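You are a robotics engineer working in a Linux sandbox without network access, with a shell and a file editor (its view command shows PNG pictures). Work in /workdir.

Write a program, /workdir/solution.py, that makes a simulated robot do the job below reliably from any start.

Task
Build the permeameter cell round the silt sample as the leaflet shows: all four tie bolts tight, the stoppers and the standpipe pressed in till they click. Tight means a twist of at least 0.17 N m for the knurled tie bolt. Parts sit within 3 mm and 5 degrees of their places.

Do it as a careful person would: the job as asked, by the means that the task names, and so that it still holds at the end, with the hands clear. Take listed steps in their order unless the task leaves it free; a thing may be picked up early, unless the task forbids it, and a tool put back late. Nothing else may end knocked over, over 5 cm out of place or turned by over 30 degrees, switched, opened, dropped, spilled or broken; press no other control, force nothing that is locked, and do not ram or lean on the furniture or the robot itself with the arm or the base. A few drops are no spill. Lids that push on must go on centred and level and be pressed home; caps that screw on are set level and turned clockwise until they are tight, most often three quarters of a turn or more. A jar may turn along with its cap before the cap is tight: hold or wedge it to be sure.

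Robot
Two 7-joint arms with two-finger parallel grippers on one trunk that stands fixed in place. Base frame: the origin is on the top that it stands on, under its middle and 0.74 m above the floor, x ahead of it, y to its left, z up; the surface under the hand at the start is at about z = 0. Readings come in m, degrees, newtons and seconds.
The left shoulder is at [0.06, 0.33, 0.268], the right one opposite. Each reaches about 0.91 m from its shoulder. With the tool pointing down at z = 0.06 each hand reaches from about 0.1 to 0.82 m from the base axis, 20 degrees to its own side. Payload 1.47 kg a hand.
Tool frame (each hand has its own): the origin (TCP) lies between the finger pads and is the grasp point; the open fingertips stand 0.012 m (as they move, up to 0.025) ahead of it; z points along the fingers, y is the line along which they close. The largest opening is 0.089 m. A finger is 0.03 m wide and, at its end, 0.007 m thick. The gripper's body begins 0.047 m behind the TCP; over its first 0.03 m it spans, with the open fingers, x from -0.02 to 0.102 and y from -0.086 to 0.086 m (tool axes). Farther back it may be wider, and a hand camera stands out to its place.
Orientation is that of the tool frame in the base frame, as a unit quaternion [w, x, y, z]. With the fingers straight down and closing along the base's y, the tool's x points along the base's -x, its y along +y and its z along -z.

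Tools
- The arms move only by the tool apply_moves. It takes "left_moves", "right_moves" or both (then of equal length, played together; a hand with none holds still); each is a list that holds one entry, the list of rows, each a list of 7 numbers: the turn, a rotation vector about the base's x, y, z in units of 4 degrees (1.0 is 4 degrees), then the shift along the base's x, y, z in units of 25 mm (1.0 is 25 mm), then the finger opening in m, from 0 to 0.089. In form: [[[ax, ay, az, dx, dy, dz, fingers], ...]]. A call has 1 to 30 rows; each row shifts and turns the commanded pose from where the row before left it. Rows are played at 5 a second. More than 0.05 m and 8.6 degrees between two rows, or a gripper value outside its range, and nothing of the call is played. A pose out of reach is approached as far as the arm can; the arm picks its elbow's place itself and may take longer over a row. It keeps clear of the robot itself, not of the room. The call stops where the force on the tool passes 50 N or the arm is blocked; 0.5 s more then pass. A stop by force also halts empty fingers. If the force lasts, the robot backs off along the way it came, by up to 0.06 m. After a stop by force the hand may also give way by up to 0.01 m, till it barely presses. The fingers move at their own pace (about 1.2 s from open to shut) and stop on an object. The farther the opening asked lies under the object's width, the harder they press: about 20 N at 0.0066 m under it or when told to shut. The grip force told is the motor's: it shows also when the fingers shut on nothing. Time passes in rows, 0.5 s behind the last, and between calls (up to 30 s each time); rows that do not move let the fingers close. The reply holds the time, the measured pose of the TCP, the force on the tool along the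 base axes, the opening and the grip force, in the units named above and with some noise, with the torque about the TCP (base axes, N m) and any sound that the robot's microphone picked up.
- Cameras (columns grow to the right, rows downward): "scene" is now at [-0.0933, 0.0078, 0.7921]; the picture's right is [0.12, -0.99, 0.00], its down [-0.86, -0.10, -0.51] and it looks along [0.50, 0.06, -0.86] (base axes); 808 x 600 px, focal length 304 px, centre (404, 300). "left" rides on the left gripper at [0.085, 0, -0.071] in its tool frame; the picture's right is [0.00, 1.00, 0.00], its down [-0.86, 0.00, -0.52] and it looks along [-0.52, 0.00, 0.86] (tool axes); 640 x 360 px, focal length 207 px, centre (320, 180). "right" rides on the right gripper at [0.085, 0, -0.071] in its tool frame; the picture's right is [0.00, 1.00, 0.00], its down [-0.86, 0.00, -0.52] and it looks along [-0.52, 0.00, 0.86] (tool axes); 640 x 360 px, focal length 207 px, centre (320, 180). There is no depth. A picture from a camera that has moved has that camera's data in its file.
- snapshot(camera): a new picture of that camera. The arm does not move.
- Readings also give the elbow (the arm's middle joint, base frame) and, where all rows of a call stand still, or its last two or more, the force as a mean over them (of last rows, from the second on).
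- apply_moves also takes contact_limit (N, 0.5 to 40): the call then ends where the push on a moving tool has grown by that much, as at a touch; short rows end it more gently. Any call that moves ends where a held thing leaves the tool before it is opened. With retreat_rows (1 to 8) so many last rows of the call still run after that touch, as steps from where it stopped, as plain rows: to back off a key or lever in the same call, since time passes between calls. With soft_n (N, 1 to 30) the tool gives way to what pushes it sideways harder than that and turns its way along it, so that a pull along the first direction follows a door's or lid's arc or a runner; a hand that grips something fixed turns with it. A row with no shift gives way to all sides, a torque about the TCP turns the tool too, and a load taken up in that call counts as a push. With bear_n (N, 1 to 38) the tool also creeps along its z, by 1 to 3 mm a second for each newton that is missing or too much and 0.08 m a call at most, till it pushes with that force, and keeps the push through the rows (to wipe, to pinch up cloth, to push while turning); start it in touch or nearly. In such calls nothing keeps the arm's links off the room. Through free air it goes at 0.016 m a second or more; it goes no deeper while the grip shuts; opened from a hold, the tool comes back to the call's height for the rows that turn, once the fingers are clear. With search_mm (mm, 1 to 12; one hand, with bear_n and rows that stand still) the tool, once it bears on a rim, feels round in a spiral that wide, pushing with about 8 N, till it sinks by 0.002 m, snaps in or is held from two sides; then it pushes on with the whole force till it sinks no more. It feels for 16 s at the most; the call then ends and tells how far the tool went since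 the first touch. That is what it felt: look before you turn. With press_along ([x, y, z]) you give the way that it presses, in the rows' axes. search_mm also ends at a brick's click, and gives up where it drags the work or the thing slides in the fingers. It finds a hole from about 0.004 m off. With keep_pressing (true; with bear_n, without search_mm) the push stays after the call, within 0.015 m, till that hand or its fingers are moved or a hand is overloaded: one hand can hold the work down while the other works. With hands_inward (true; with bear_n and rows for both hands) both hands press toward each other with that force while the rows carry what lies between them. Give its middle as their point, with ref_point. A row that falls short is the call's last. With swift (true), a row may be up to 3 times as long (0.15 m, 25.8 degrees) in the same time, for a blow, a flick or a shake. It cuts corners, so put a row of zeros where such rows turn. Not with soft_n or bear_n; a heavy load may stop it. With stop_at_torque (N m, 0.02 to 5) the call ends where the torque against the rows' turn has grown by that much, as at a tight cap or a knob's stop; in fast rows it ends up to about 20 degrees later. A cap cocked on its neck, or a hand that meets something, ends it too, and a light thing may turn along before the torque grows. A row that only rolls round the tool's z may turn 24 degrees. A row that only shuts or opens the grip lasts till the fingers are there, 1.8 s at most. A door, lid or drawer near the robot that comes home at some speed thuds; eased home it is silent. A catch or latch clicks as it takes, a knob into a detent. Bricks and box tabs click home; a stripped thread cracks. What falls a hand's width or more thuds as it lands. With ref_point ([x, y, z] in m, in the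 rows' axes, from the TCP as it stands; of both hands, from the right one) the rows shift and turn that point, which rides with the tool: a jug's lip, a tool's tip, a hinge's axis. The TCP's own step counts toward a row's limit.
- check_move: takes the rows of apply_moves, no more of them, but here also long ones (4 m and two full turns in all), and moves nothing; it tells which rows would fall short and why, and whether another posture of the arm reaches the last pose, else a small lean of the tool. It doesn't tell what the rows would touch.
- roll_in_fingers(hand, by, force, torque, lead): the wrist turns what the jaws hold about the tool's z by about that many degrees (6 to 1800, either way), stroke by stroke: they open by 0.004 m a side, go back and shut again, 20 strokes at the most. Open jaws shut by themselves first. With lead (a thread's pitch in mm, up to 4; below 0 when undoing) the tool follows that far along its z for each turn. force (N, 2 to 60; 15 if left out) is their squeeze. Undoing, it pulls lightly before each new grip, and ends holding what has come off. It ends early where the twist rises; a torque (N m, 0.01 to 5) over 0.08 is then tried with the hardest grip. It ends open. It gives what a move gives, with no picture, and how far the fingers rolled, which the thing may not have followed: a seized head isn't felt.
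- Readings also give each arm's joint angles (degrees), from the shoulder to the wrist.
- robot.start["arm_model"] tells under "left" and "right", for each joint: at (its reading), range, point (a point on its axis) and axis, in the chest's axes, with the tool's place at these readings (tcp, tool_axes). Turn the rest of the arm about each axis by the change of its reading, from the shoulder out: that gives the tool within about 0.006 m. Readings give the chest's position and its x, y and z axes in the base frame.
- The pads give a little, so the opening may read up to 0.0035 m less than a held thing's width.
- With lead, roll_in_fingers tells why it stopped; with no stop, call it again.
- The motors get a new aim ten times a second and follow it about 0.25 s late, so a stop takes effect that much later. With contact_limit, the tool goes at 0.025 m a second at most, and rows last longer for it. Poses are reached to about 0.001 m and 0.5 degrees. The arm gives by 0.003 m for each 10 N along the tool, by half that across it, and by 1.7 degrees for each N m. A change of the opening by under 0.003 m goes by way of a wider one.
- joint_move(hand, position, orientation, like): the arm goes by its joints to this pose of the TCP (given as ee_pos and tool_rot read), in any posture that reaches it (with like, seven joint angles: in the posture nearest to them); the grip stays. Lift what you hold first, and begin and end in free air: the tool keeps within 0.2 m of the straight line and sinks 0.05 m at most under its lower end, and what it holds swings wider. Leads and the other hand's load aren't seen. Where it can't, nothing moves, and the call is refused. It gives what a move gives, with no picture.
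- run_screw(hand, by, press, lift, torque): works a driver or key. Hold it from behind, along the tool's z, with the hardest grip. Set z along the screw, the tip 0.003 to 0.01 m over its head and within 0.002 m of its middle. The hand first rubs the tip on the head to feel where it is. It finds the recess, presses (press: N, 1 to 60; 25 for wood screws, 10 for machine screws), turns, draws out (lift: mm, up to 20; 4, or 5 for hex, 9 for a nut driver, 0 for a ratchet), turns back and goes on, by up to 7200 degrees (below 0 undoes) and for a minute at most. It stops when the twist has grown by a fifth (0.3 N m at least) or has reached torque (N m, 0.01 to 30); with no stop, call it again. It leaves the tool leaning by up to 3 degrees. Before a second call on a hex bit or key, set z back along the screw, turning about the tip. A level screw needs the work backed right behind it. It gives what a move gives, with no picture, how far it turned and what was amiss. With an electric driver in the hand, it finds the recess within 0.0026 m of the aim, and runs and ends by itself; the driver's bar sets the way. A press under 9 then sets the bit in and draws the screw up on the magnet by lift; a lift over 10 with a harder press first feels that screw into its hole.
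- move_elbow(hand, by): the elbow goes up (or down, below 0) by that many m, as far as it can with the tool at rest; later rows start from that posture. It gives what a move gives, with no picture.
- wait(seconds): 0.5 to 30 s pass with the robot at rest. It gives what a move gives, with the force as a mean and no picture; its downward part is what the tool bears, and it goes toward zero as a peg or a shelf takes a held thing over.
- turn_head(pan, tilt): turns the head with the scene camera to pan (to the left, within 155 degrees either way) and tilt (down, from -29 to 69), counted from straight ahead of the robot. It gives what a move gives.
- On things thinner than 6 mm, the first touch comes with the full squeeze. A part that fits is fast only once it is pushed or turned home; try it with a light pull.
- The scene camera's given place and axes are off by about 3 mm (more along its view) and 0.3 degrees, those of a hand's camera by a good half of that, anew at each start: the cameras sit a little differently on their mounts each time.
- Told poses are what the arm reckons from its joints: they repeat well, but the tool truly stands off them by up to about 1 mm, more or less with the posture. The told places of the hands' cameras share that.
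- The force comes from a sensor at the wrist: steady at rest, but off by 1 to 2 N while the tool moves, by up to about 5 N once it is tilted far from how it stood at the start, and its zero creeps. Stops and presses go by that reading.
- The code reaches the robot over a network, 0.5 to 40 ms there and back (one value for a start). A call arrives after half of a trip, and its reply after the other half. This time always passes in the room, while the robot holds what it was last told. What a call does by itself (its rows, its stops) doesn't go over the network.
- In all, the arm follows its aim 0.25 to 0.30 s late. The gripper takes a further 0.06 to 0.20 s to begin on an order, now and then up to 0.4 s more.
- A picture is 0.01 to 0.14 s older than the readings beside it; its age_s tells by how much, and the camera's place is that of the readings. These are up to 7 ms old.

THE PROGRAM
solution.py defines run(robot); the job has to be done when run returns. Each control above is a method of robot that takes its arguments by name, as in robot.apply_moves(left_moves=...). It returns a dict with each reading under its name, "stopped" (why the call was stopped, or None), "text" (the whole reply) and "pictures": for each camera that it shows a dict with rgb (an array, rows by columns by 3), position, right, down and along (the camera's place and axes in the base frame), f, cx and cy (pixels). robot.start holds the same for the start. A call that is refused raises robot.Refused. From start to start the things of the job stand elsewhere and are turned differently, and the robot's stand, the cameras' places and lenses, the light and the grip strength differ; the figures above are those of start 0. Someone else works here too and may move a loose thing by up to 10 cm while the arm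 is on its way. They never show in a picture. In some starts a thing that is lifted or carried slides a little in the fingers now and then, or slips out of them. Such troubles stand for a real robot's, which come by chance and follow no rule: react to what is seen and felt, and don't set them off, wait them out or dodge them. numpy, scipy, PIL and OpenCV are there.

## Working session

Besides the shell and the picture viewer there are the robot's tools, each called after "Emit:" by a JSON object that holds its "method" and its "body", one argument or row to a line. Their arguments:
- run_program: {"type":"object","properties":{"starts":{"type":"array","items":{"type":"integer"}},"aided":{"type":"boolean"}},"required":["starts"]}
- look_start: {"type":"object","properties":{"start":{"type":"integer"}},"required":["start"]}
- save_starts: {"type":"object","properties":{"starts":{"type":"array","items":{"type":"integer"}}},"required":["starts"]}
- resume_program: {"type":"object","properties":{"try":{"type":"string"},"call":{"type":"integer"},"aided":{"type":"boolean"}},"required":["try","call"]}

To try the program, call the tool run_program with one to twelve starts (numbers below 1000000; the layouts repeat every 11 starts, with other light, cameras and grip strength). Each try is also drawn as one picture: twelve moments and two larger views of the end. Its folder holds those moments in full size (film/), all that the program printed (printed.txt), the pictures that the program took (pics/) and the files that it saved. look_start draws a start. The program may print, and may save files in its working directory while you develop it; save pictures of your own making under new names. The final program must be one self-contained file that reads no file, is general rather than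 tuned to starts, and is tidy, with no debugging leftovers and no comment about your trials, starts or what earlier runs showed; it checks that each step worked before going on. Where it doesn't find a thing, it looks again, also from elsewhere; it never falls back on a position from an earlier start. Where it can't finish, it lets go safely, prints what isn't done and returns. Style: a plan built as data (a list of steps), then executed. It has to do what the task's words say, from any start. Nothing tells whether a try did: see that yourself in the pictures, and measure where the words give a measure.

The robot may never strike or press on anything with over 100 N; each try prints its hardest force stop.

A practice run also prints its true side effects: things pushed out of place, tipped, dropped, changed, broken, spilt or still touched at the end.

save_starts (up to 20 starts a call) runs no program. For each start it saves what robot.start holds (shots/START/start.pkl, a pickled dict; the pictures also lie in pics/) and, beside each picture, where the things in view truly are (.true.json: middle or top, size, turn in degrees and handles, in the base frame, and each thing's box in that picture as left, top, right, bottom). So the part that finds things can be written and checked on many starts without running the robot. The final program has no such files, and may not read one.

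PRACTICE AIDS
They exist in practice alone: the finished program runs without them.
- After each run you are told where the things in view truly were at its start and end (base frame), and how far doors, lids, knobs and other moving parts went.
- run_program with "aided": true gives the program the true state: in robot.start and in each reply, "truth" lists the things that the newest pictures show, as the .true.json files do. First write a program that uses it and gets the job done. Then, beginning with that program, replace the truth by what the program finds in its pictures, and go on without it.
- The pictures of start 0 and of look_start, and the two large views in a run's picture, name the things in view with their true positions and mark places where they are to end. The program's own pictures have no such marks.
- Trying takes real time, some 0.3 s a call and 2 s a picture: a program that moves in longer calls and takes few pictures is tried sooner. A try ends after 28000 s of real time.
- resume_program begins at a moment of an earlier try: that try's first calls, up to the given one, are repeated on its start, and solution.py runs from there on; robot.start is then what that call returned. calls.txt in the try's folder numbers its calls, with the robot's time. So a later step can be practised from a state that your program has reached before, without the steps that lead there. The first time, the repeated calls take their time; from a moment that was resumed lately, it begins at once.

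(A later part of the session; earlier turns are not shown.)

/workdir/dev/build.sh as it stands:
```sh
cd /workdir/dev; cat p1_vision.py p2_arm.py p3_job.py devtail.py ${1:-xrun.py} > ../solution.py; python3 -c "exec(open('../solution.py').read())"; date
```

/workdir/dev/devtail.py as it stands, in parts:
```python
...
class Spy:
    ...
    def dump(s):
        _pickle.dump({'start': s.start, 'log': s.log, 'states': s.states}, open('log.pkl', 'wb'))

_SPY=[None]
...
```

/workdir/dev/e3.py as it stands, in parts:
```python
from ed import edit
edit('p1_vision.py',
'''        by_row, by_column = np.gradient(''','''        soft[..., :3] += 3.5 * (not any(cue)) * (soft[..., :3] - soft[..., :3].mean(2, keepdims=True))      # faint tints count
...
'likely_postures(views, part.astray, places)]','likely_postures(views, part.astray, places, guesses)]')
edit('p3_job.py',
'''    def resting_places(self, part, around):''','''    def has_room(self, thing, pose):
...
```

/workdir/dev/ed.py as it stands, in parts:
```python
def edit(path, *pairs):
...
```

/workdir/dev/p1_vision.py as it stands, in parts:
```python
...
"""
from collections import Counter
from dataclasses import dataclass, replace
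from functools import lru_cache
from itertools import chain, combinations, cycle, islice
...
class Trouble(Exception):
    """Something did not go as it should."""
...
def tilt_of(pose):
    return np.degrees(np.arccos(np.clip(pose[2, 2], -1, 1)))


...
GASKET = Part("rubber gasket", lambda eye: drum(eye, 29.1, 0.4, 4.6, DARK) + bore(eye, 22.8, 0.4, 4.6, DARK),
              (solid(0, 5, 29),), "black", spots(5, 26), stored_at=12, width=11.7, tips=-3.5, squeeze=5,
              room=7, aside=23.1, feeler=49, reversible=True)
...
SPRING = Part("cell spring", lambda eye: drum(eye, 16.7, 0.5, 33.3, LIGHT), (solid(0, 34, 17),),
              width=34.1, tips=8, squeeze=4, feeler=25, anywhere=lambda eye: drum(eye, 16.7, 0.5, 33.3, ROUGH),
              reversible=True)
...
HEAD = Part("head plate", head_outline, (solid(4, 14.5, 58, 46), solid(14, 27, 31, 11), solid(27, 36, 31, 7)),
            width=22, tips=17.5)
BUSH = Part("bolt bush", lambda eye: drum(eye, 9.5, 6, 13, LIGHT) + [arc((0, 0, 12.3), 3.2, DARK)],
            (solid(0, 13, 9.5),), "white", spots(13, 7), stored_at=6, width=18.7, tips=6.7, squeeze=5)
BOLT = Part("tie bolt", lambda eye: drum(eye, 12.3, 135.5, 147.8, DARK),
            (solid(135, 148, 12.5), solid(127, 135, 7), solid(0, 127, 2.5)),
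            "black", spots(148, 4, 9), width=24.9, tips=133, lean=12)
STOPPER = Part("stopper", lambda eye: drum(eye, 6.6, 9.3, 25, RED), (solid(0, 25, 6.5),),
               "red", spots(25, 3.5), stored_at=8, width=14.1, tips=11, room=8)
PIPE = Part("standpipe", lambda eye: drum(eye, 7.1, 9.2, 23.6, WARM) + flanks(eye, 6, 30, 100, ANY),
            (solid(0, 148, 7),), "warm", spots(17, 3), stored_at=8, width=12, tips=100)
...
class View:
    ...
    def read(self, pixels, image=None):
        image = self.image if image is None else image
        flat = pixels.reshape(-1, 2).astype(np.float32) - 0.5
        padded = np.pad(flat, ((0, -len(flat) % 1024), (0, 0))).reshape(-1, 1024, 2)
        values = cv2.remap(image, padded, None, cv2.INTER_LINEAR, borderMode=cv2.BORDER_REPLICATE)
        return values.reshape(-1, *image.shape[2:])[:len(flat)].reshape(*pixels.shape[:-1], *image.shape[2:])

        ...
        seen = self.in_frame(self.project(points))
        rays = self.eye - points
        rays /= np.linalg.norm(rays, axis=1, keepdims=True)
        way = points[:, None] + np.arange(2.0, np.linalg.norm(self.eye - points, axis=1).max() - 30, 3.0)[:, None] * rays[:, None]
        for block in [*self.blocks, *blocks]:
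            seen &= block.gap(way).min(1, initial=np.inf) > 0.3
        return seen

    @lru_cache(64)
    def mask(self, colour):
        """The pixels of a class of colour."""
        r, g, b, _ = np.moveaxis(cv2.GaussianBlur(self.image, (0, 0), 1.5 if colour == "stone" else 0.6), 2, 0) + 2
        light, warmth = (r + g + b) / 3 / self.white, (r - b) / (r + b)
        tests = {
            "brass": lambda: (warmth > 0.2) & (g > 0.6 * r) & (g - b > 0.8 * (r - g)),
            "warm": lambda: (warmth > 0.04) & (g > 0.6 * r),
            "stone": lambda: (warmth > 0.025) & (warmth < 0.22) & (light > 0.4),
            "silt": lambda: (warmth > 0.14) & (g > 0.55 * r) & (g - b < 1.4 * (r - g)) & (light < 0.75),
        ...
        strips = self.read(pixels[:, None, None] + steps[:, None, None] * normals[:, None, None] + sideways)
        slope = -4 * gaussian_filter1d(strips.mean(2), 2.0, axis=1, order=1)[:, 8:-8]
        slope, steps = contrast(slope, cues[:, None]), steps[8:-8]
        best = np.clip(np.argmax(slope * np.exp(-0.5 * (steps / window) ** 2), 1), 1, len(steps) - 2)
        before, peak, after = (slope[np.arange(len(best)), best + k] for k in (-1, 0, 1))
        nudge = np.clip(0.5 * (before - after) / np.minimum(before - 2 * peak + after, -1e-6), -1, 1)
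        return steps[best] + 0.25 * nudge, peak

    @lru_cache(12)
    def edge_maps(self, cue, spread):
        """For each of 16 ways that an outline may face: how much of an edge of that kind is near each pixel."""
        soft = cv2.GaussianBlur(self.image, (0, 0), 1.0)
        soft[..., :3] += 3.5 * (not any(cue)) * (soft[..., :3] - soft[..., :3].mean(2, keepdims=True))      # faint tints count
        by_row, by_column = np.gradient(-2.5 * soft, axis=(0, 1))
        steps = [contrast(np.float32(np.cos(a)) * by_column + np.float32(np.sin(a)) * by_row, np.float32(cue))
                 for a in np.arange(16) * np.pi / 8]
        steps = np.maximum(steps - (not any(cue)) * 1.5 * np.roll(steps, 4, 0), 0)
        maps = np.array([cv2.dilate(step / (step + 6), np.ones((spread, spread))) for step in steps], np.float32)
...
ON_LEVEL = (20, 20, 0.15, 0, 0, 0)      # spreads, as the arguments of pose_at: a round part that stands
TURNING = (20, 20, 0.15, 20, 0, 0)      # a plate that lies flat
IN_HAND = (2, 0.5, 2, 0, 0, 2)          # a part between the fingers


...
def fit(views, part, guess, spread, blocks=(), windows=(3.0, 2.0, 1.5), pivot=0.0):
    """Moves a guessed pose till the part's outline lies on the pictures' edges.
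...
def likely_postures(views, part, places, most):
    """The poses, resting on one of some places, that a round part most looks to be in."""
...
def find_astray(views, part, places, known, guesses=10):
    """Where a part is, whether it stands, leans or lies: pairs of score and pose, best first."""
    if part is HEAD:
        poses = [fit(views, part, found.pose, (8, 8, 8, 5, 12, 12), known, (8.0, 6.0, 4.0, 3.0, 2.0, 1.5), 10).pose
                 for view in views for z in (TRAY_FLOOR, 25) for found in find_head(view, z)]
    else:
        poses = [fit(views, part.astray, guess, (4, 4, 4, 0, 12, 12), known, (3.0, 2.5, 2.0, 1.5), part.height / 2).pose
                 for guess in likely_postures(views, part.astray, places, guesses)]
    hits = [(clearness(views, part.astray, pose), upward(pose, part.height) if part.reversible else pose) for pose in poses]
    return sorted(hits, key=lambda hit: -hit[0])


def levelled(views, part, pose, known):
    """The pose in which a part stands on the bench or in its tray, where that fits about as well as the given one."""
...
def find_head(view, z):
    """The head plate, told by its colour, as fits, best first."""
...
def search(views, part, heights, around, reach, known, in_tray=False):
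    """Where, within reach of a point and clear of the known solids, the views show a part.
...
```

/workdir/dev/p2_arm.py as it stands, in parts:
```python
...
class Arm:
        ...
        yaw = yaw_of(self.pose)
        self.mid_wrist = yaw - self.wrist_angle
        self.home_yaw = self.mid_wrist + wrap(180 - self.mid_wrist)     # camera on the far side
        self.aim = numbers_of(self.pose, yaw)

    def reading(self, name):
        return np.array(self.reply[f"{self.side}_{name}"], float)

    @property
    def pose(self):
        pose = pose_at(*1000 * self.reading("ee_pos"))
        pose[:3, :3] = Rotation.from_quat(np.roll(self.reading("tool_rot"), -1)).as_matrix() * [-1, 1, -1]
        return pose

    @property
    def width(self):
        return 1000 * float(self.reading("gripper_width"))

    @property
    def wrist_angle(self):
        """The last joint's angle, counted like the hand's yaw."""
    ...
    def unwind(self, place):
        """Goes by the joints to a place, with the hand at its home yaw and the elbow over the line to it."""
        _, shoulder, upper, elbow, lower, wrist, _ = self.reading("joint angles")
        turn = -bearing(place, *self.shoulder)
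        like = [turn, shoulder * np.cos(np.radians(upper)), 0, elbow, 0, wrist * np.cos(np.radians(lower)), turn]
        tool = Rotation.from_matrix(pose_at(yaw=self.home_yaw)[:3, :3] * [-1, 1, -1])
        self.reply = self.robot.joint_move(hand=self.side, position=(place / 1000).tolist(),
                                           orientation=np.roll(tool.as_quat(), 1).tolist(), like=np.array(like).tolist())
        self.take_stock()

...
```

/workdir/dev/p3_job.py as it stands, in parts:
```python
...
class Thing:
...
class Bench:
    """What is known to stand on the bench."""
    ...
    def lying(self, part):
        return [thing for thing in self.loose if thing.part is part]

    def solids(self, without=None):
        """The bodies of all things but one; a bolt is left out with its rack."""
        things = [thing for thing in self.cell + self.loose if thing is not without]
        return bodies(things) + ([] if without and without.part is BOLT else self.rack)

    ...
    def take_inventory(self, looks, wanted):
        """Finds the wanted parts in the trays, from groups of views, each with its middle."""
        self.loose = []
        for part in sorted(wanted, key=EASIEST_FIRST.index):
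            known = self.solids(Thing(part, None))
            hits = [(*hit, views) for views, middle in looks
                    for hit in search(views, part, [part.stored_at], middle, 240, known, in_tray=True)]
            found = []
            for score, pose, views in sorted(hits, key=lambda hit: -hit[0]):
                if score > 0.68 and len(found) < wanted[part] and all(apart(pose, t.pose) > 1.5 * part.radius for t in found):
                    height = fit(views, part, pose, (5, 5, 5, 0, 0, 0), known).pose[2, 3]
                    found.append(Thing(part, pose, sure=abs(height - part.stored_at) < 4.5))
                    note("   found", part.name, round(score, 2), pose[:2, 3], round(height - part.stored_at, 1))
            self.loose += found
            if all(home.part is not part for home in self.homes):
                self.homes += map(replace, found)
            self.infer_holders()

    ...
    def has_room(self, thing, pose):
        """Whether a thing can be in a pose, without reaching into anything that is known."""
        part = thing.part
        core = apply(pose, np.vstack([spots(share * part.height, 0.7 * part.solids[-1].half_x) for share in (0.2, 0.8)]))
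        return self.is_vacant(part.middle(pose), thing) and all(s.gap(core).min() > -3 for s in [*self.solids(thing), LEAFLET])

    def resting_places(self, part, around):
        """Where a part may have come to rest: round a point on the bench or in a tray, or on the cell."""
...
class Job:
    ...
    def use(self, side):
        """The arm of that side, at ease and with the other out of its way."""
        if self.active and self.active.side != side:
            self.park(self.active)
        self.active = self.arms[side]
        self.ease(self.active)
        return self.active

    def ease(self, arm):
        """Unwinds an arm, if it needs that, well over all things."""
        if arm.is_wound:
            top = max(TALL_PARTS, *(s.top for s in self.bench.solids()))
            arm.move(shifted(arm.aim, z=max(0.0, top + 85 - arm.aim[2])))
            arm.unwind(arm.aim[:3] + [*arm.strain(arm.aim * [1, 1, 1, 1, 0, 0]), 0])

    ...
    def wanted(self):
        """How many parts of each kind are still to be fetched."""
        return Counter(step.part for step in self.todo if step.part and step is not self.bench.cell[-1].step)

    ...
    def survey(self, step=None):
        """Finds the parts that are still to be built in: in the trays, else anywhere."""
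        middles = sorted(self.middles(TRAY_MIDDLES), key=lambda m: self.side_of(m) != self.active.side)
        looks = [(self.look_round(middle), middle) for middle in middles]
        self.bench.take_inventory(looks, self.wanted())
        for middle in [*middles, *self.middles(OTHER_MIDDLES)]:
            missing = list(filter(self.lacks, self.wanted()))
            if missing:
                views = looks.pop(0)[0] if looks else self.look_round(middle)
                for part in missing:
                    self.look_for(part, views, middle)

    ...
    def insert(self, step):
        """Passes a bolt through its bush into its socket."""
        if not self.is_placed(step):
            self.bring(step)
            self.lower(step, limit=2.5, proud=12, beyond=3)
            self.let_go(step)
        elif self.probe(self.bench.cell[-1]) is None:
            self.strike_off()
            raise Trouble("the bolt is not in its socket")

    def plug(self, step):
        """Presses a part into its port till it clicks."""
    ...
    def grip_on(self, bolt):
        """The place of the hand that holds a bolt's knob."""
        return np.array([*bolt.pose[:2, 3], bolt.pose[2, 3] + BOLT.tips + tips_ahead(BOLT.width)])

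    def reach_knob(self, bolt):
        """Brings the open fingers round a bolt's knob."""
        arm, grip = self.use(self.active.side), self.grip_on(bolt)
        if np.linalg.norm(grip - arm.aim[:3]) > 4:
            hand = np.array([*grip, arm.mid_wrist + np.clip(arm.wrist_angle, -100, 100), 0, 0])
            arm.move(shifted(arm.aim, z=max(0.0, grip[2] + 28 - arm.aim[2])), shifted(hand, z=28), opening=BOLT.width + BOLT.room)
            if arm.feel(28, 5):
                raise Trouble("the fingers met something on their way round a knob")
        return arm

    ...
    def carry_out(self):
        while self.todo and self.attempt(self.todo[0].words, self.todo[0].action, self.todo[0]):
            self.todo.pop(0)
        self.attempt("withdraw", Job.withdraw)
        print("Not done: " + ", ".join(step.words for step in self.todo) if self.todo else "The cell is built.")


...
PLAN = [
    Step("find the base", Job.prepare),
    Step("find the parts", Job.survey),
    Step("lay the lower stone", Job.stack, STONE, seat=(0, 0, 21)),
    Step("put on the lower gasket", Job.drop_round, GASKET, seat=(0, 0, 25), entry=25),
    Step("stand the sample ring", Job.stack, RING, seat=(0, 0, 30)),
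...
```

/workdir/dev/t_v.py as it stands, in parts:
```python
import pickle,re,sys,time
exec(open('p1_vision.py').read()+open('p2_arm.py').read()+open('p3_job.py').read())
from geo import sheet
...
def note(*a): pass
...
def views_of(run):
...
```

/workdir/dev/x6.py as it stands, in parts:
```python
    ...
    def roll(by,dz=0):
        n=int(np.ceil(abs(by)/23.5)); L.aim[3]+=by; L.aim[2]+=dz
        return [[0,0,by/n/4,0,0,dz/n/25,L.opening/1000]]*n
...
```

```bash
cd /workdir/dev; cp p1_vision.py p1_v22.py; cp p2_arm.py p2_v22.py; cp p3_job.py p3_v22.py; cat ed.py; cat > e4.py <<'E'
from ed import edit
edit('p1_vision.py',
'''    @lru_cache(64)
    def mask''','''    @lru_cache(12)
    def mask''',
'''    @lru_cache(64)
    def trays''','''    @lru_cache(6)
    def trays''',
'''    @lru_cache(12)
    def edge_maps''','''    @lru_cache(6)
    def edge_maps''',
'''    """Where a part is, whether it stands, leans or lies: pairs of score and pose, best first."""
    if part is HEAD:
        poses = [fit(views, part, found.pose, (8, 8, 8, 5, 12, 12), known, (8.0, 6.0, 4.0, 3.0, 2.0, 1.5), 10).pose
                 for view in views for z in (TRAY_FLOOR, 25) for found in find_head(view, z)]
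    else:
        poses = [fit(views, part.astray, guess, (4, 4, 4, 0, 12, 12), known, (3.0, 2.5, 2.0, 1.5), part.height / 2).pose
                 for guess in likely_postures(views, part.astray, places, guesses)]
''','''    """Where a part is, whether it stands, leans or lies: pairs of score and pose, best first."""
    if part is HEAD:
        poses = [fit(views, part, found.pose, (8, 8, 8, 5, 12, 12), known, (8.0, 6.0, 4.0, 3.0, 2.0, 1.5), 10).pose
                 for view in views for z in (TRAY_FLOOR, 25) for found in find_head(view, z)]
    elif part.reversible:
        poses = [fit(views, part.astray, guess, (4, 4, 4, 0, 12, 12), known, (3.0, 2.5, 2.0, 1.5), part.height / 2).pose
                 for guess in likely_postures(views, part.astray, places, guesses)]
    else:       # a slender part is of use only while it stands
        low, high = places.min(0), places.max(0)
        hits = search(views, part, (0, part.stored_at), (low + high) / 2, (high - low)[:2].max() / 2, known)
        return [(0.75 * score, fit(views, part, pose, STANDING, known).pose) for score, pose in hits]
''',
'''TURNING = (20, 20, 0.15, 20, 0, 0)      # a plate that lies flat
IN_HAND = (2, 0.5, 2, 0, 0, 2)          # a part between the fingers
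''','''TURNING = (20, 20, 0.15, 20, 0, 0)      # a plate that lies flat
STANDING = (5, 5, 5, 0, 0, 0)           # an upright part whose height is in doubt
''')
edit('p2_arm.py',
'''    @property
    def is_wound(self):
        """Whether the elbow, which wanders as the arm works, has left its place over the line to the hand."""
        return abs(self.reading("joint angles")[2]) > 40 or abs(self.reading("joint angles")[4]) > 45
''','''    @property
    def winding(self):
        """How far the elbow, which wanders as the arm works, has swung from its place over the line to the hand."""
        return abs(self.reading("joint angles")[[2, 4]]).max()
''',
'''        self.reply = self.robot.joint_move(hand=self.side, position=(place / 1000).tolist(),
                                           orientation=np.roll(tool.as_quat(), 1).tolist(), like=np.array(like).tolist())
''','''        with suppress(self.robot.Refused):
            self.reply = self.robot.joint_move(hand=self.side, position=(place / 1000).tolist(),
                                               orientation=np.roll(tool.as_quat(), 1).tolist(), like=np.array(like).tolist())
''')
edit('p1_vision.py','from collections import Counter\n','from collections import Counter\nfrom contextlib import suppress\n')
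edit('p3_job.py',
'height = fit(views, part, pose, (5, 5, 5, 0, 0, 0), known)','height = fit(views, part, pose, STANDING, known)',
'        self.ease(self.active)\n        return self.active','        self.ease(25)\n        return self.active',
'''    def ease(self, arm):
        """Unwinds an arm, if it needs that, well over all things."""
        if arm.is_wound:
''','''    def ease(self, limit):
        """Unwinds the working arm, well over all things, if it is wound further than a limit."""
        arm = self.active
        if arm.winding > limit:
''',
'''        arm, grip = self.use(self.active.side), self.grip_on(bolt)
''','''        self.ease(42)
        arm, grip = self.active, self.grip_on(bolt)
''',
'''            raise Trouble("the bolt is not in its socket")
''','''            raise Trouble("the bolt is not in its socket")
        self.ease(8)        # the strokes that follow swing the elbow too
''',
'''            missing = list(filter(self.lacks, self.wanted()))
''','''            missing = sorted(filter(self.lacks, self.wanted()), key=lambda part: -part.height)
''')
E
python3 e4.py; grep -n IN_HAND p*_*.py | grep -v _v | grep -v old; cat x9.py
```

```text
def edit(path, *pairs):
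    s=open(path).read()
    for a,b in zip(pairs[::2],pairs[1::2]):
        if isinstance(a,tuple):
            assert s.count(a[0])==1,(s.count(a[0]),a[0]); i=s.index(a[0]); j=s.index(a[1],i); s=s[:i]+b+s[j:]
        else:
            assert s.count(a)==1,(s.count(a),a); s=s.replace(a,b)
    open(path,'w').write(s)

P_DROP, LAST = 0.6, 'start bolt 2'
class Dropper(Job):
    def travel(self, arm, goal, opening=None, floor=LOW_PARTS):
        step=self.todo[0] if self.todo else None
        if self.load and not self.load.thing.is_askew and step not in self.tried and PLAN.index(step)<10:
            self.tried.append(step)
            if self.rng.random()<P_DROP:
                pts=np.vstack([hand_shell(arm.opening),self.load.points])
                rows=[r for g in self.bench.way(arm.aim,goal,pts,TRAY_RIM) for r in arm.rows_to(g)]
                k=self.rng.integers(1,max(2,len(rows)-1)); rows=rows[:k+3]; w=step.part.width+12
                for r in rows[k:]: r[6]=w/1000
                arm.opening=w; arm.play(rows); note('FORCED DROP',step.part.name,k)
                raise Trouble('forced drop')
        return Job.travel(self,arm,goal,opening,floor)
    def pin_down(self,thing):
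        ok=Job.pin_down(self,thing); key=thing.part.name.split()[-1]
        T={str(t['centre']):t for l in self.robot.log[-6:] for t in l[3].get('truth',[]) if key in t['name']}
        T=sorted(T.values(),key=lambda t:np.linalg.norm(1000*np.array(t['centre'])-thing.middle))
        note('PIN',ok,thing.middle,round(tilt_of(thing.pose)),'true',T and (1000*np.array(T[0]['centre']),T[0].get('tilt')))
        return ok
def run(robot):
    spy=_SPY[0]=Spy(robot); job=Dropper(spy); job.tried=[]
    job.rng=np.random.default_rng(int(np.asarray(robot.start['pictures']['scene']['rgb']).sum())%2**31)
    if LAST: job.todo=job.todo[:[s.words for s in PLAN].index(LAST)+1]
    try: job.carry_out()
    finally: spy.dump()
```

```bash
cd /workdir/dev; cat > x10.py <<'E'

_inv=Bench.take_inventory
def _blind(self, looks, wanted):
    _inv(self, looks, wanted)
    if not getattr(self,'_done',0):
        self._done=1
        k=int(abs(self.base[0,3])*10)%3
        for part in [(PIPE,BUSH,GASKET),(PIPE,STOPPER,HEAD),(BOLT,PIPE,SPRING)][k]:
            if self.lying(part):
                t=self.lying(part)[0]; self.loose.remove(t); note('HIDDEN',part.name,t.pose[:3,3])
Bench.take_inventory=_blind
_pin=Job.pin_down
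def _pin2(self,thing):
    ok=_pin(self,thing); note('PIN',ok,thing.part.name,thing.pose[:3,3],round(tilt_of(thing.pose))); return ok
Job.pin_down=_pin2
def run(robot):
    spy=_SPY[0]=Spy(robot)
    try: Job(spy).carry_out()
    finally: spy.dump()
E
sh build.sh x10.py
cat > t_tmp.py <<'E'
exec(open('t_v.py').read())
for run in ('022_start52','022_start46','022_start49'):
    view,ns,base=views_of(run)
    vs=[view(n) for n in ns[6:12]]
    b=Bench(base); looks=[(vv,np.array([470,base[1,3]+(280 if vv[0].eye[1]>base[1,3] else -280)])) for vv in (vs[:3],vs[3:])]
    b.take_inventory(looks,Counter(s.part for s in PLAN if s.part))
    for part in (PIPE,BUSH,STOPPER,BOLT):
        t=(b.lying(part) or [None])[0]
        if t: b.loose.remove(t)
        for vv,mid in looks:
            t0=time.time(); hits=find_astray(vv,part,b.resting_places(part,mid),b.solids(Thing(part,None)),40)
            print(run,part.name,t and t.pose[:3,3],'|',[(round(float(s),2),p[:3,3],bool(b.has_room(Thing(part,p),p))) for s,p in hits[:4]],round(time.time()-t0,1))
        if t: b.loose.append(t)
E
python3 t_tmp.py | sed 's/array//g; s/  */ /g' | cut -c1-260
```

```text
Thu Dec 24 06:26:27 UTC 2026
022_start52 standpipe None | [(0.62, ([426.48, 328.46, 7.6 ]), True), (0.19, ([428.03, 327.51, 8.07]), True), (0.01, ([416.91, 317.96, 0.06]), True)] 1.4
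022_start52 standpipe None | [(0.14, ([ 402.25, -301.63, 0. ]), False), (0.14, ([ 411.41, -282.39, 8. ]), False), (0.09, ([ 407.08, -312.36, 7.04]), False), (0.09, ([ 427.96, -274.64, 8.07]), True)] 3.6
022_start52 bolt bush [487.48 347.62 6. ] | [(0.75, ([487.47, 347.63, 5.95]), True), (0.31, ([323.91, 128. , -0.63]), True), (0.25, ([328.45, 140.69, 3.36]), True), (0.24, ([308.97, 140.35, -3.34]), True)] 2.4
022_start52 bolt bush [487.48 347.62 6. ] | [(0.22, ([ 318.61, -226.96, -0.49]), True), (0.21, ([ 419.94, -486.47, 2.42]), True), (0.19, ([ 296.2 , -290.91, 3.72]), True), (0.18, ([ 302.73, -468.24, 5.23]), True)] 2.1
022_start52 stopper [424.57 207.81 8. ] | [(0.75, ([424.04, 207.82, 7.02]), True), (0.75, ([425.78, 267.95, 7.7 ]), False), (0.14, ([427.74, 267.26, 9.42]), False), (0.04, ([424.43, 207.84, 7.67]), True)] 1.2
022_start52 stopper [424.57 207.81 8. ] | [] 0.3
022_start52 tie bolt [354.04 350.23 4. ] | [(0.74, ([352.2 , 351.65, 2.31]), True), (0.28, ([359.27, 189.52, -4.91]), True), (0.24, ([363.63, 240.21, -5.56]), True), (0.17, ([374.7 , 290.92, 2.64]), True)] 1.3
022_start52 tie bolt [354.04 350.23 4. ] | [(0.16, ([ 460.57, -217.82, 0.72]), True)] 0.7
022_start46 standpipe [431.85 333.44 8. ] | [(0.67, ([431.95, 333.43, 8.31]), True), (0.14, ([442.84, 329.67, 9.59]), True), (0.0, ([415.11, 340.15, 1.07]), True)] 1.6
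022_start46 standpipe [431.85 333.44 8. ] | [(0.17, ([ 424.86, -270.82, -0. ]), False), (0.17, ([ 406.45, -283.47, 2.46]), True), (0.15, ([ 415.53, -269.76, 11.26]), True), (0.1, ([ 432.65, -260.51, -0.26]), True)] 3.4
022_start46 bolt bush [493.7 347.92 6. ] | [(0.75, ([493.62, 348.01, 5.91]), True), (0.2, ([383.28, 147.89, 2.97]), True), (0.19, ([295.19, 141.39, -1.64]), True), (0.19, ([322.27, 155.02, 8.55]), True)] 2.7
022_start46 bolt bush [493.7 347.92 6. ] | [(0.36, ([ 297.57, -211.03, -7.85]), True), (0.34, ([ 306.17, -458.58, 7.01]), True), (0.31, ([ 317.51, -191.89, 5.36]), True), (0.28, ([ 350.72, -462.81, 9.08]), True)] 3.4
022_start46 stopper [425.81 273.39 8. ] | [(0.75, ([425.32, 273.57, 7.07]), True), (0.75, ([419.3 , 213.54, 7.18]), False), (0.17, ([426.05, 273.31, 8.11]), True), (0.11, ([420.48, 213.57, 8.46]), False)] 1.1
022_start46 stopper [425.81 273.39 8. ] | [] 0.3
022_start46 tie bolt [350.13 254.42 4. ] | [(0.73, ([349.46, 254.48, 3.52]), True), (0.23, ([362.04, 198.58, 1.6 ]), True), (0.22, ([371.7 , 248.69, 2.59]), True), (0.21, ([376.63, 355.6 , -3.41]), True)] 1.6
022_start46 tie bolt [350.13 254.42 4. ] | [(0.08, ([ 574.36, -504.71, 5.5 ]), True)] 0.8
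022_start49 standpipe [416. 475.73 8. ] | [(0.68, ([417.28, 475.6 , 10.83]), True), (0.25, ([416.91, 475.67, 10.45]), True), (0.05, ([467.23, 278.23, 9.75]), True), (0.02, ([406.06, 346.62, -6.43]), True)] 1.7
022_start49 standpipe [416. 475.73 8. ] | [(0.27, ([583.24, -46.35, 2.75]), True), (0.15, ([396.1 , -1.36, 7.33]), True), (0.13, ([387.33, -21.72, 5.33]), True), (0.08, ([380.05, 0.46, 3.66]), True)] 3.0
022_start49 bolt bush [476.88 443.33 6. ] | [(0.75, ([476.97, 443.37, 6.61]), True), (0.34, ([470.37, 285.58, 1.94]), True), (0.33, ([484.91, 289.09, 7.58]), True), (0.29, ([446.15, 282.81, -3.31]), True)] 3.4
022_start49 bolt bush [476.88 443.33 6. ] | [(0.32, ([304.66, 46.36, 7.33]), True), (0.27, ([460.05, 59.02, 3.42]), True), (0.25, ([487.22, 57.27, 2.48]), True), (0.23, ([331.38, 45.84, 7.64]), True)] 2.4
022_start49 stopper [418.91 355.47 8. ] | [(0.75, ([418.42, 355.04, 6.99]), True), (0.75, ([417.23, 415.2 , 7.21]), False), (0.09, ([424.31, 415.72, 5.25]), False), (0.05, ([418.93, 355.4 , 7.84]), True)] 1.5
022_start49 stopper [418.91 355.47 8. ] | [] 0.3
022_start49 tie bolt [345.52 334.39 4. ] | [(0.75, ([344.34, 333.53, 2.7 ]), True), (0.28, ([363.94, 340.03, 0.47]), True), (0.25, ([354.79, 439.71, -3.41]), True), (0.21, ([364.19, 498.21, -1.95]), True)] 1.6
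022_start49 tie bolt [345.52 334.39 4. ] | [(0.12, ([473.47, 35.88, -2.75]), True)] 0.8
```

Emit:
{"method": "run_program", "body": {
  "starts": [57,61,62,63,64,65,66],
  "aided": true
}}

```text
start 57: the program ran to its end; ended at 1063 s after 457 calls; force stops 0; side effects: none; picture: runs/023_start57/film.png
truly, at the start (base frame, m): permeameter base middle [0.511, -0.05, 0.017], turned 60.0 degrees; porous stone middle [0.595, -0.308, 0.011], turned 84.0 degrees; rubber gasket middle [0.518, -0.299, 0.015], turned 84.0 degrees; sample ring middle [0.436, -0.29, 0.032], turned 84.0 degrees; porous stone middle [0.584, -0.411, 0.011], turned 84.0 degrees; rubber gasket middle [0.506, -0.403, 0.015], turned 84.0 degrees; cell spring middle [0.425, -0.394, 0.021], turned 84.0 degrees; cell collar middle [0.353, -0.334, 0.026], turned 84.0 degrees; cell head plate middle [0.575, 0.259, 0.023], turned 84.0 degrees; bolt bush middle [0.477, 0.188, 0.013], turned 84.0 degrees; bolt bush middle [0.483, 0.241, 0.013], turned 84.0 degrees; bolt bush middle [0.488, 0.295, 0.013], turned 84.0 degrees; bolt bush middle [0.494, 0.349, 0.013], turned 84.0 degrees; knurled tie bolt middle [0.344, 0.201, 0.078], turned 84.0 degrees; knurled tie bolt middle [0.35, 0.255, 0.078], turned 84.0 degrees; knurled tie bolt middle [0.355, 0.309, 0.078], turned 84.0 degrees
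truly, at the end (base frame, m): permeameter base middle [0.511, -0.05, 0.017], turned 60.0 degrees; rubber gasket middle [0.506, -0.06, 0.027], turned -31.0 degrees; sample ring middle [0.505, -0.059, 0.058], turned 60.0 degrees; porous stone middle [0.506, -0.059, 0.088], turned 85.0 degrees; rubber gasket middle [0.506, -0.058, 0.088], turned 7.0 degrees; cell collar middle [0.506, -0.059, 0.113], turned 84.0 degrees; cell head plate middle [0.506, -0.059, 0.148], turned 59.0 degrees; bolt bush middle [0.512, -0.116, 0.146], turned 37.0 degrees; bolt bush middle [0.453, -0.082, 0.146], turned 82.0 degrees; knurled tie bolt middle [0.512, -0.116, 0.099], turned -94.0 degrees; knurled tie bolt middle [0.499, -0.002, 0.099], turned -5.0 degrees; knurled tie bolt middle [0.558, -0.036, 0.099], turned -6.0 degrees; knurled tie bolt middle [0.453, -0.082, 0.099], turned 178.0 degrees; bleed stopper middle [0.519, -0.038, 0.171], turned 99.0 degrees; bleed stopper middle [0.494, -0.079, 0.171], turned 159.0 degrees; standpipe middle [0.506, -0.059, 0.233], turned 84.0 degrees
The cell is built.

start 61: the program ran to its end; ended at 1033 s after 455 calls; force stops 0; side effects: none; picture: runs/023_start61/film.png
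truly, at the start (base frame, m): permeameter base middle [0.492, 0.055, 0.017], turned 57.0 degrees; porous stone middle [0.598, -0.169, 0.011], turned 89.0 degrees; rubber gasket middle [0.52, -0.168, 0.015], turned 89.0 degrees; sample ring middle [0.438, -0.167, 0.032], turned 89.0 degrees; porous stone middle [0.596, -0.273, 0.011], turned 89.0 degrees; rubber gasket middle [0.518, -0.272, 0.015], turned 89.0 degrees; cell spring middle [0.436, -0.271, 0.021], turned 89.0 degrees; cell collar middle [0.359, -0.217, 0.026], turned 89.0 degrees; cell head plate middle [0.576, 0.367, 0.023], turned 86.0 degrees; bolt bush middle [0.481, 0.293, 0.013], turned 86.0 degrees; bolt bush middle [0.484, 0.347, 0.013], turned 86.0 degrees; bolt bush middle [0.488, 0.401, 0.013], turned 86.0 degrees; bolt bush middle [0.492, 0.454, 0.013], turned 86.0 degrees; knurled tie bolt middle [0.347, 0.302, 0.078], turned 86.0 degrees; knurled tie bolt middle [0.351, 0.356, 0.078], turned 86.0 degrees; knurled tie bolt middle [0.354, 0.41, 0.078], turned 86.0 degrees
truly, at the end (base frame, m): permeameter base middle [0.491, 0.056, 0.017], turned 57.0 degrees; rubber gasket middle [0.485, 0.047, 0.027], turned 45.0 degrees; sample ring middle [0.486, 0.046, 0.058], turned 56.0 degrees; porous stone middle [0.486, 0.047, 0.088], turned 88.0 degrees; rubber gasket middle [0.486, 0.046, 0.088], turned 6.0 degrees; cell collar middle [0.485, 0.046, 0.113], turned 89.0 degrees; cell head plate middle [0.486, 0.046, 0.148], turned 57.0 degrees; bolt bush middle [0.489, -0.011, 0.146], turned 34.0 degrees; bolt bush middle [0.482, 0.103, 0.146], turned 39.0 degrees; bolt bush middle [0.539, 0.066, 0.146], turned 80.0 degrees; bolt bush middle [0.432, 0.026, 0.146], turned 80.0 degrees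; knurled tie bolt middle [0.539, 0.066, 0.099], turned 3.0 degrees; knurled tie bolt middle [0.432, 0.026, 0.099], turned 171.0 degrees; knurled tie bolt middle [0.489, -0.011, 0.099], turned 107.0 degrees; knurled tie bolt middle [0.482, 0.103, 0.099], turned 149.0 degrees; bleed stopper middle [0.499, 0.066, 0.171], turned 100.0 degrees
The cell is built.

start 62: the program ran to its end; ended at 1114 s after 467 calls; force stops 0; side effects: none; picture: runs/023_start62/film.png
truly, at the start (base frame, m): permeameter base middle [0.428, -0.027, 0.017], turned 72.0 degrees; porous stone middle [0.588, -0.284, 0.011], turned 86.0 degrees; rubber gasket middle [0.51, -0.278, 0.015], turned 86.0 degrees; sample ring middle [0.428, -0.273, 0.032], turned 86.0 degrees; porous stone middle [0.581, -0.387, 0.011], turned 86.0 degrees; rubber gasket middle [0.503, -0.382, 0.015], turned 86.0 degrees; cell spring middle [0.421, -0.376, 0.021], turned 86.0 degrees; cell collar middle [0.347, -0.319, 0.026], turned 86.0 degrees; cell head plate middle [0.571, 0.245, 0.023], turned 86.0 degrees; bolt bush middle [0.475, 0.171, 0.013], turned 86.0 degrees; bolt bush middle [0.479, 0.225, 0.013], turned 86.0 degrees; bolt bush middle [0.483, 0.278, 0.013], turned 86.0 degrees; bolt bush middle [0.487, 0.332, 0.013], turned 86.0 degrees; knurled tie bolt middle [0.341, 0.181, 0.078], turned 86.0 degrees; knurled tie bolt middle [0.345, 0.235, 0.078], turned 86.0 degrees; knurled tie bolt middle [0.35, 0.289, 0.078], turned 86.0 degrees
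truly, at the end (base frame, m): permeameter base middle [0.428, -0.027, 0.017], turned 72.0 degrees; rubber gasket middle [0.424, -0.037, 0.027], turned 82.0 degrees; sample ring middle [0.425, -0.038, 0.058], turned 72.0 degrees; porous stone middle [0.425, -0.037, 0.088], turned 86.0 degrees; rubber gasket middle [0.425, -0.038, 0.088], turned 8.0 degrees; cell collar middle [0.425, -0.038, 0.113], turned 87.0 degrees; cell head plate middle [0.425, -0.038, 0.148], turned 73.0 degrees; bolt bush middle [0.443, -0.092, 0.146], turned 50.0 degrees; bolt bush middle [0.471, -0.004, 0.146], turned 95.0 degrees; bolt bush middle [0.379, -0.071, 0.146], turned 96.0 degrees; knurled tie bolt middle [0.443, -0.091, 0.099], turned -48.0 degrees; knurled tie bolt middle [0.406, 0.017, 0.099], turned -3.0 degrees; knurled tie bolt middle [0.471, -0.004, 0.099], turned -12.0 degrees; knurled tie bolt middle [0.378, -0.07, 0.099], turned -175.0 degrees; bleed stopper middle [0.433, -0.015, 0.171], turned 115.0 degrees; bleed stopper middle [0.418, -0.06, 0.171], turned 175.0 degrees
The cell is built.

start 63: the program ran to its end; ended at 1143 s after 458 calls; force stops 0; side effects: none; picture: runs/023_start63/film.png
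truly, at the start (base frame, m): permeameter base middle [0.453, -0.074, 0.017], turned 71.0 degrees; porous stone middle [0.588, -0.299, 0.011], turned 91.0 degrees; rubber gasket middle [0.51, -0.301, 0.015], turned 91.0 degrees; sample ring middle [0.428, -0.303, 0.032], turned 91.0 degrees; porous stone middle [0.591, -0.403, 0.011], turned 91.0 degrees; rubber gasket middle [0.513, -0.405, 0.015], turned 91.0 degrees; cell spring middle [0.431, -0.407, 0.021], turned 91.0 degrees; cell collar middle [0.352, -0.357, 0.026], turned 91.0 degrees; cell head plate middle [0.575, 0.265, 0.023], turned 89.0 degrees; bolt bush middle [0.483, 0.186, 0.013], turned 89.0 degrees; bolt bush middle [0.484, 0.24, 0.013], turned 89.0 degrees; bolt bush middle [0.485, 0.294, 0.013], turned 89.0 degrees; bolt bush middle [0.487, 0.348, 0.013], turned 89.0 degrees; knurled tie bolt middle [0.349, 0.189, 0.078], turned 89.0 degrees; knurled tie bolt middle [0.35, 0.243, 0.078], turned 89.0 degrees; knurled tie bolt middle [0.351, 0.297, 0.078], turned 89.0 degrees
truly, at the end (base frame, m): permeameter base middle [0.453, -0.074, 0.017], turned 71.0 degrees; rubber gasket middle [0.45, -0.084, 0.027], turned 61.0 degrees; sample ring middle [0.45, -0.084, 0.058], turned 71.0 degrees; porous stone middle [0.45, -0.084, 0.088], turned 90.0 degrees; rubber gasket middle [0.45, -0.084, 0.088], turned 7.0 degrees; cell collar middle [0.45, -0.084, 0.113], turned 91.0 degrees; cell head plate middle [0.45, -0.084, 0.148], turned 72.0 degrees; bolt bush middle [0.467, -0.138, 0.146], turned 49.0 degrees; bolt bush middle [0.497, -0.051, 0.146], turned 92.0 degrees; bolt bush middle [0.402, -0.117, 0.146], turned 90.0 degrees; knurled tie bolt middle [0.467, -0.139, 0.099], turned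 -25.0 degrees; knurled tie bolt middle [0.432, -0.03, 0.099], turned -8.0 degrees; knurled tie bolt middle [0.496, -0.052, 0.099], turned -8.0 degrees; knurled tie bolt middle [0.402, -0.117, 0.099], turned -175.0 degrees; bleed stopper middle [0.457, -0.061, 0.171], turned 118.0 degrees; bleed stopper middle [0.442, -0.107, 0.171], turned 171.0 degrees
The cell is built.

start 64: the program ran to its end; ended at 1072 s after 453 calls; force stops 0; side effects: none; picture: runs/023_start64/film.png
truly, at the start (base frame, m): permeameter base middle [0.415, -0.042, 0.017], turned 72.0 degrees; porous stone middle [0.586, -0.263, 0.011], turned 93.0 degrees; rubber gasket middle [0.508, -0.267, 0.015], turned 93.0 degrees; sample ring middle [0.426, -0.271, 0.032], turned 93.0 degrees; porous stone middle [0.591, -0.367, 0.011], turned 93.0 degrees; rubber gasket middle [0.513, -0.371, 0.015], turned 93.0 degrees; cell spring middle [0.431, -0.375, 0.021], turned 93.0 degrees; cell collar middle [0.35, -0.326, 0.026], turned 93.0 degrees; cell head plate middle [0.57, 0.205, 0.023], turned 90.0 degrees; bolt bush middle [0.481, 0.124, 0.013], turned 90.0 degrees; bolt bush middle [0.48, 0.178, 0.013], turned 90.0 degrees; bolt bush middle [0.48, 0.232, 0.013], turned 90.0 degrees; bolt bush middle [0.48, 0.286, 0.013], turned 90.0 degrees; knurled tie bolt middle [0.347, 0.123, 0.078], turned 90.0 degrees; knurled tie bolt middle [0.346, 0.177, 0.078], turned 90.0 degrees; knurled tie bolt middle [0.346, 0.231, 0.078], turned 90.0 degrees
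truly, at the end (base frame, m): permeameter base middle [0.415, -0.041, 0.017], turned 72.0 degrees; rubber gasket middle [0.412, -0.052, 0.027], turned 80.0 degrees; sample ring middle [0.412, -0.051, 0.058], turned 72.0 degrees; porous stone middle [0.412, -0.05, 0.088], turned 87.0 degrees; rubber gasket middle [0.412, -0.05, 0.088], turned 1.0 degrees; cell collar middle [0.412, -0.051, 0.113], turned 90.0 degrees; cell head plate middle [0.412, -0.051, 0.148], turned 73.0 degrees; bolt bush middle [0.43, -0.106, 0.146], turned 49.0 degrees; bolt bush middle [0.459, -0.018, 0.146], turned 94.0 degrees; bolt bush middle [0.365, -0.084, 0.146], turned 90.0 degrees; knurled tie bolt middle [0.43, -0.106, 0.099], turned 9.0 degrees; knurled tie bolt middle [0.394, 0.003, 0.099], turned 16.0 degrees; knurled tie bolt middle [0.458, -0.018, 0.099], turned -12.0 degrees; knurled tie bolt middle [0.365, -0.085, 0.099], turned -2.0 degrees; bleed stopper middle [0.419, -0.028, 0.171], turned 120.0 degrees; bleed stopper middle [0.405, -0.074, 0.171], turned 173.0 degrees
The cell is built.

start 65: the program ran to its end; ended at 1143 s after 509 calls; force stops 0; side effects: none; picture: runs/023_start65/film.png
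truly, at the start (base frame, m): permeameter base middle [0.444, 0.059, 0.017], turned 83.0 degrees; porous stone middle [0.582, -0.184, 0.011], turned 91.0 degrees; rubber gasket middle [0.504, -0.185, 0.015], turned 91.0 degrees; sample ring middle [0.422, -0.187, 0.032], turned 91.0 degrees; porous stone middle [0.584, -0.288, 0.011], turned 91.0 degrees; rubber gasket middle [0.506, -0.289, 0.015], turned 91.0 degrees; cell spring middle [0.424, -0.291, 0.021], turned 91.0 degrees; cell collar middle [0.345, -0.241, 0.026], turned 91.0 degrees; cell head plate middle [0.557, 0.337, 0.023], turned 90.0 degrees; bolt bush middle [0.467, 0.255, 0.013], turned 90.0 degrees; bolt bush middle [0.467, 0.309, 0.013], turned 90.0 degrees; bolt bush middle [0.467, 0.363, 0.013], turned 90.0 degrees; bolt bush middle [0.467, 0.417, 0.013], turned 90.0 degrees; knurled tie bolt middle [0.333, 0.255, 0.078], turned 90.0 degrees; knurled tie bolt middle [0.333, 0.309, 0.078], turned 90.0 degrees; knurled tie bolt middle [0.333, 0.363, 0.078], turned 90.0 degrees
truly, at the end (base frame, m): permeameter base middle [0.444, 0.06, 0.017], turned 83.0 degrees; rubber gasket middle [0.444, 0.05, 0.027], turned -8.0 degrees; sample ring middle [0.443, 0.049, 0.058], turned 83.0 degrees; porous stone middle [0.443, 0.05, 0.088], turned 91.0 degrees; rubber gasket middle [0.443, 0.049, 0.088], turned 7.0 degrees; cell collar middle [0.444, 0.05, 0.113], turned 91.0 degrees; cell head plate middle [0.444, 0.05, 0.148], turned 83.0 degrees; bolt bush middle [0.472, 0.0, 0.146], turned 60.0 degrees; bolt bush middle [0.415, 0.099, 0.146], turned 60.0 degrees; bolt bush middle [0.482, 0.091, 0.146], turned 100.0 degrees; bolt bush middle [0.404, 0.008, 0.146], turned 91.0 degrees; knurled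 tie bolt middle [0.471, -0.001, 0.099], turned -17.0 degrees; knurled tie bolt middle [0.482, 0.091, 0.099], turned 2.0 degrees; knurled tie bolt middle [0.404, 0.008, 0.099], turned -177.0 degrees; knurled tie bolt middle [0.415, 0.099, 0.099], turned 171.0 degrees; bleed stopper middle [0.447, 0.074, 0.171], turned 23.0 degrees
stand the spring: the cell spring is not where it was
put on the head plate: the left hand did not arrive (stopped in row 11 (left hand): the held thing left the tool; the commanded pose is now the measured one)
The cell is built.

start 66: the program ran to its end; ended at 1111 s after 478 calls; force stops 0; side effects: none; picture: runs/023_start66/film.png
truly, at the start (base frame, m): permeameter base middle [0.477, -0.078, 0.017], turned 107.0 degrees; porous stone middle [0.592, -0.291, 0.011], turned 85.0 degrees; rubber gasket middle [0.514, -0.285, 0.015], turned 85.0 degrees; sample ring middle [0.433, -0.278, 0.032], turned 85.0 degrees; porous stone middle [0.584, -0.395, 0.011], turned 85.0 degrees; rubber gasket middle [0.506, -0.389, 0.015], turned 85.0 degrees; cell spring middle [0.424, -0.382, 0.021], turned 85.0 degrees; cell collar middle [0.351, -0.324, 0.026], turned 85.0 degrees; cell head plate middle [0.583, 0.177, 0.023], turned 90.0 degrees; bolt bush middle [0.493, 0.096, 0.013], turned 90.0 degrees; bolt bush middle [0.493, 0.15, 0.013], turned 90.0 degrees; bolt bush middle [0.493, 0.204, 0.013], turned 90.0 degrees; bolt bush middle [0.493, 0.258, 0.013], turned 90.0 degrees; knurled tie bolt middle [0.359, 0.097, 0.078], turned 90.0 degrees; knurled tie bolt middle [0.359, 0.151, 0.078], turned 90.0 degrees; knurled tie bolt middle [0.359, 0.205, 0.078], turned 90.0 degrees
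truly, at the end (base frame, m): permeameter base middle [0.477, -0.078, 0.017], turned 107.0 degrees; rubber gasket middle [0.481, -0.088, 0.027], turned -62.0 degrees; sample ring middle [0.48, -0.089, 0.058], turned 107.0 degrees; porous stone middle [0.481, -0.089, 0.088], turned 86.0 degrees; rubber gasket middle [0.481, -0.089, 0.088], turned 7.0 degrees; cell collar middle [0.48, -0.09, 0.113], turned 85.0 degrees; cell head plate middle [0.48, -0.089, 0.148], turned -73.0 degrees; bolt bush middle [0.434, -0.054, 0.146], turned 84.0 degrees; bolt bush middle [0.526, -0.123, 0.146], turned 84.0 degrees; bolt bush middle [0.461, -0.142, 0.146], turned 115.0 degrees; bolt bush middle [0.5, -0.035, 0.146], turned 104.0 degrees; knurled tie bolt middle [0.434, -0.054, 0.099], turned 83.0 degrees; knurled tie bolt middle [0.526, -0.123, 0.099], turned 72.0 degrees; knurled tie bolt middle [0.461, -0.142, 0.099], turned 38.0 degrees; knurled tie bolt middle [0.499, -0.035, 0.099], turned 9.0 degrees; bleed stopper middle [0.487, -0.112, 0.171], turned 45.0 degrees
The cell is built.
```

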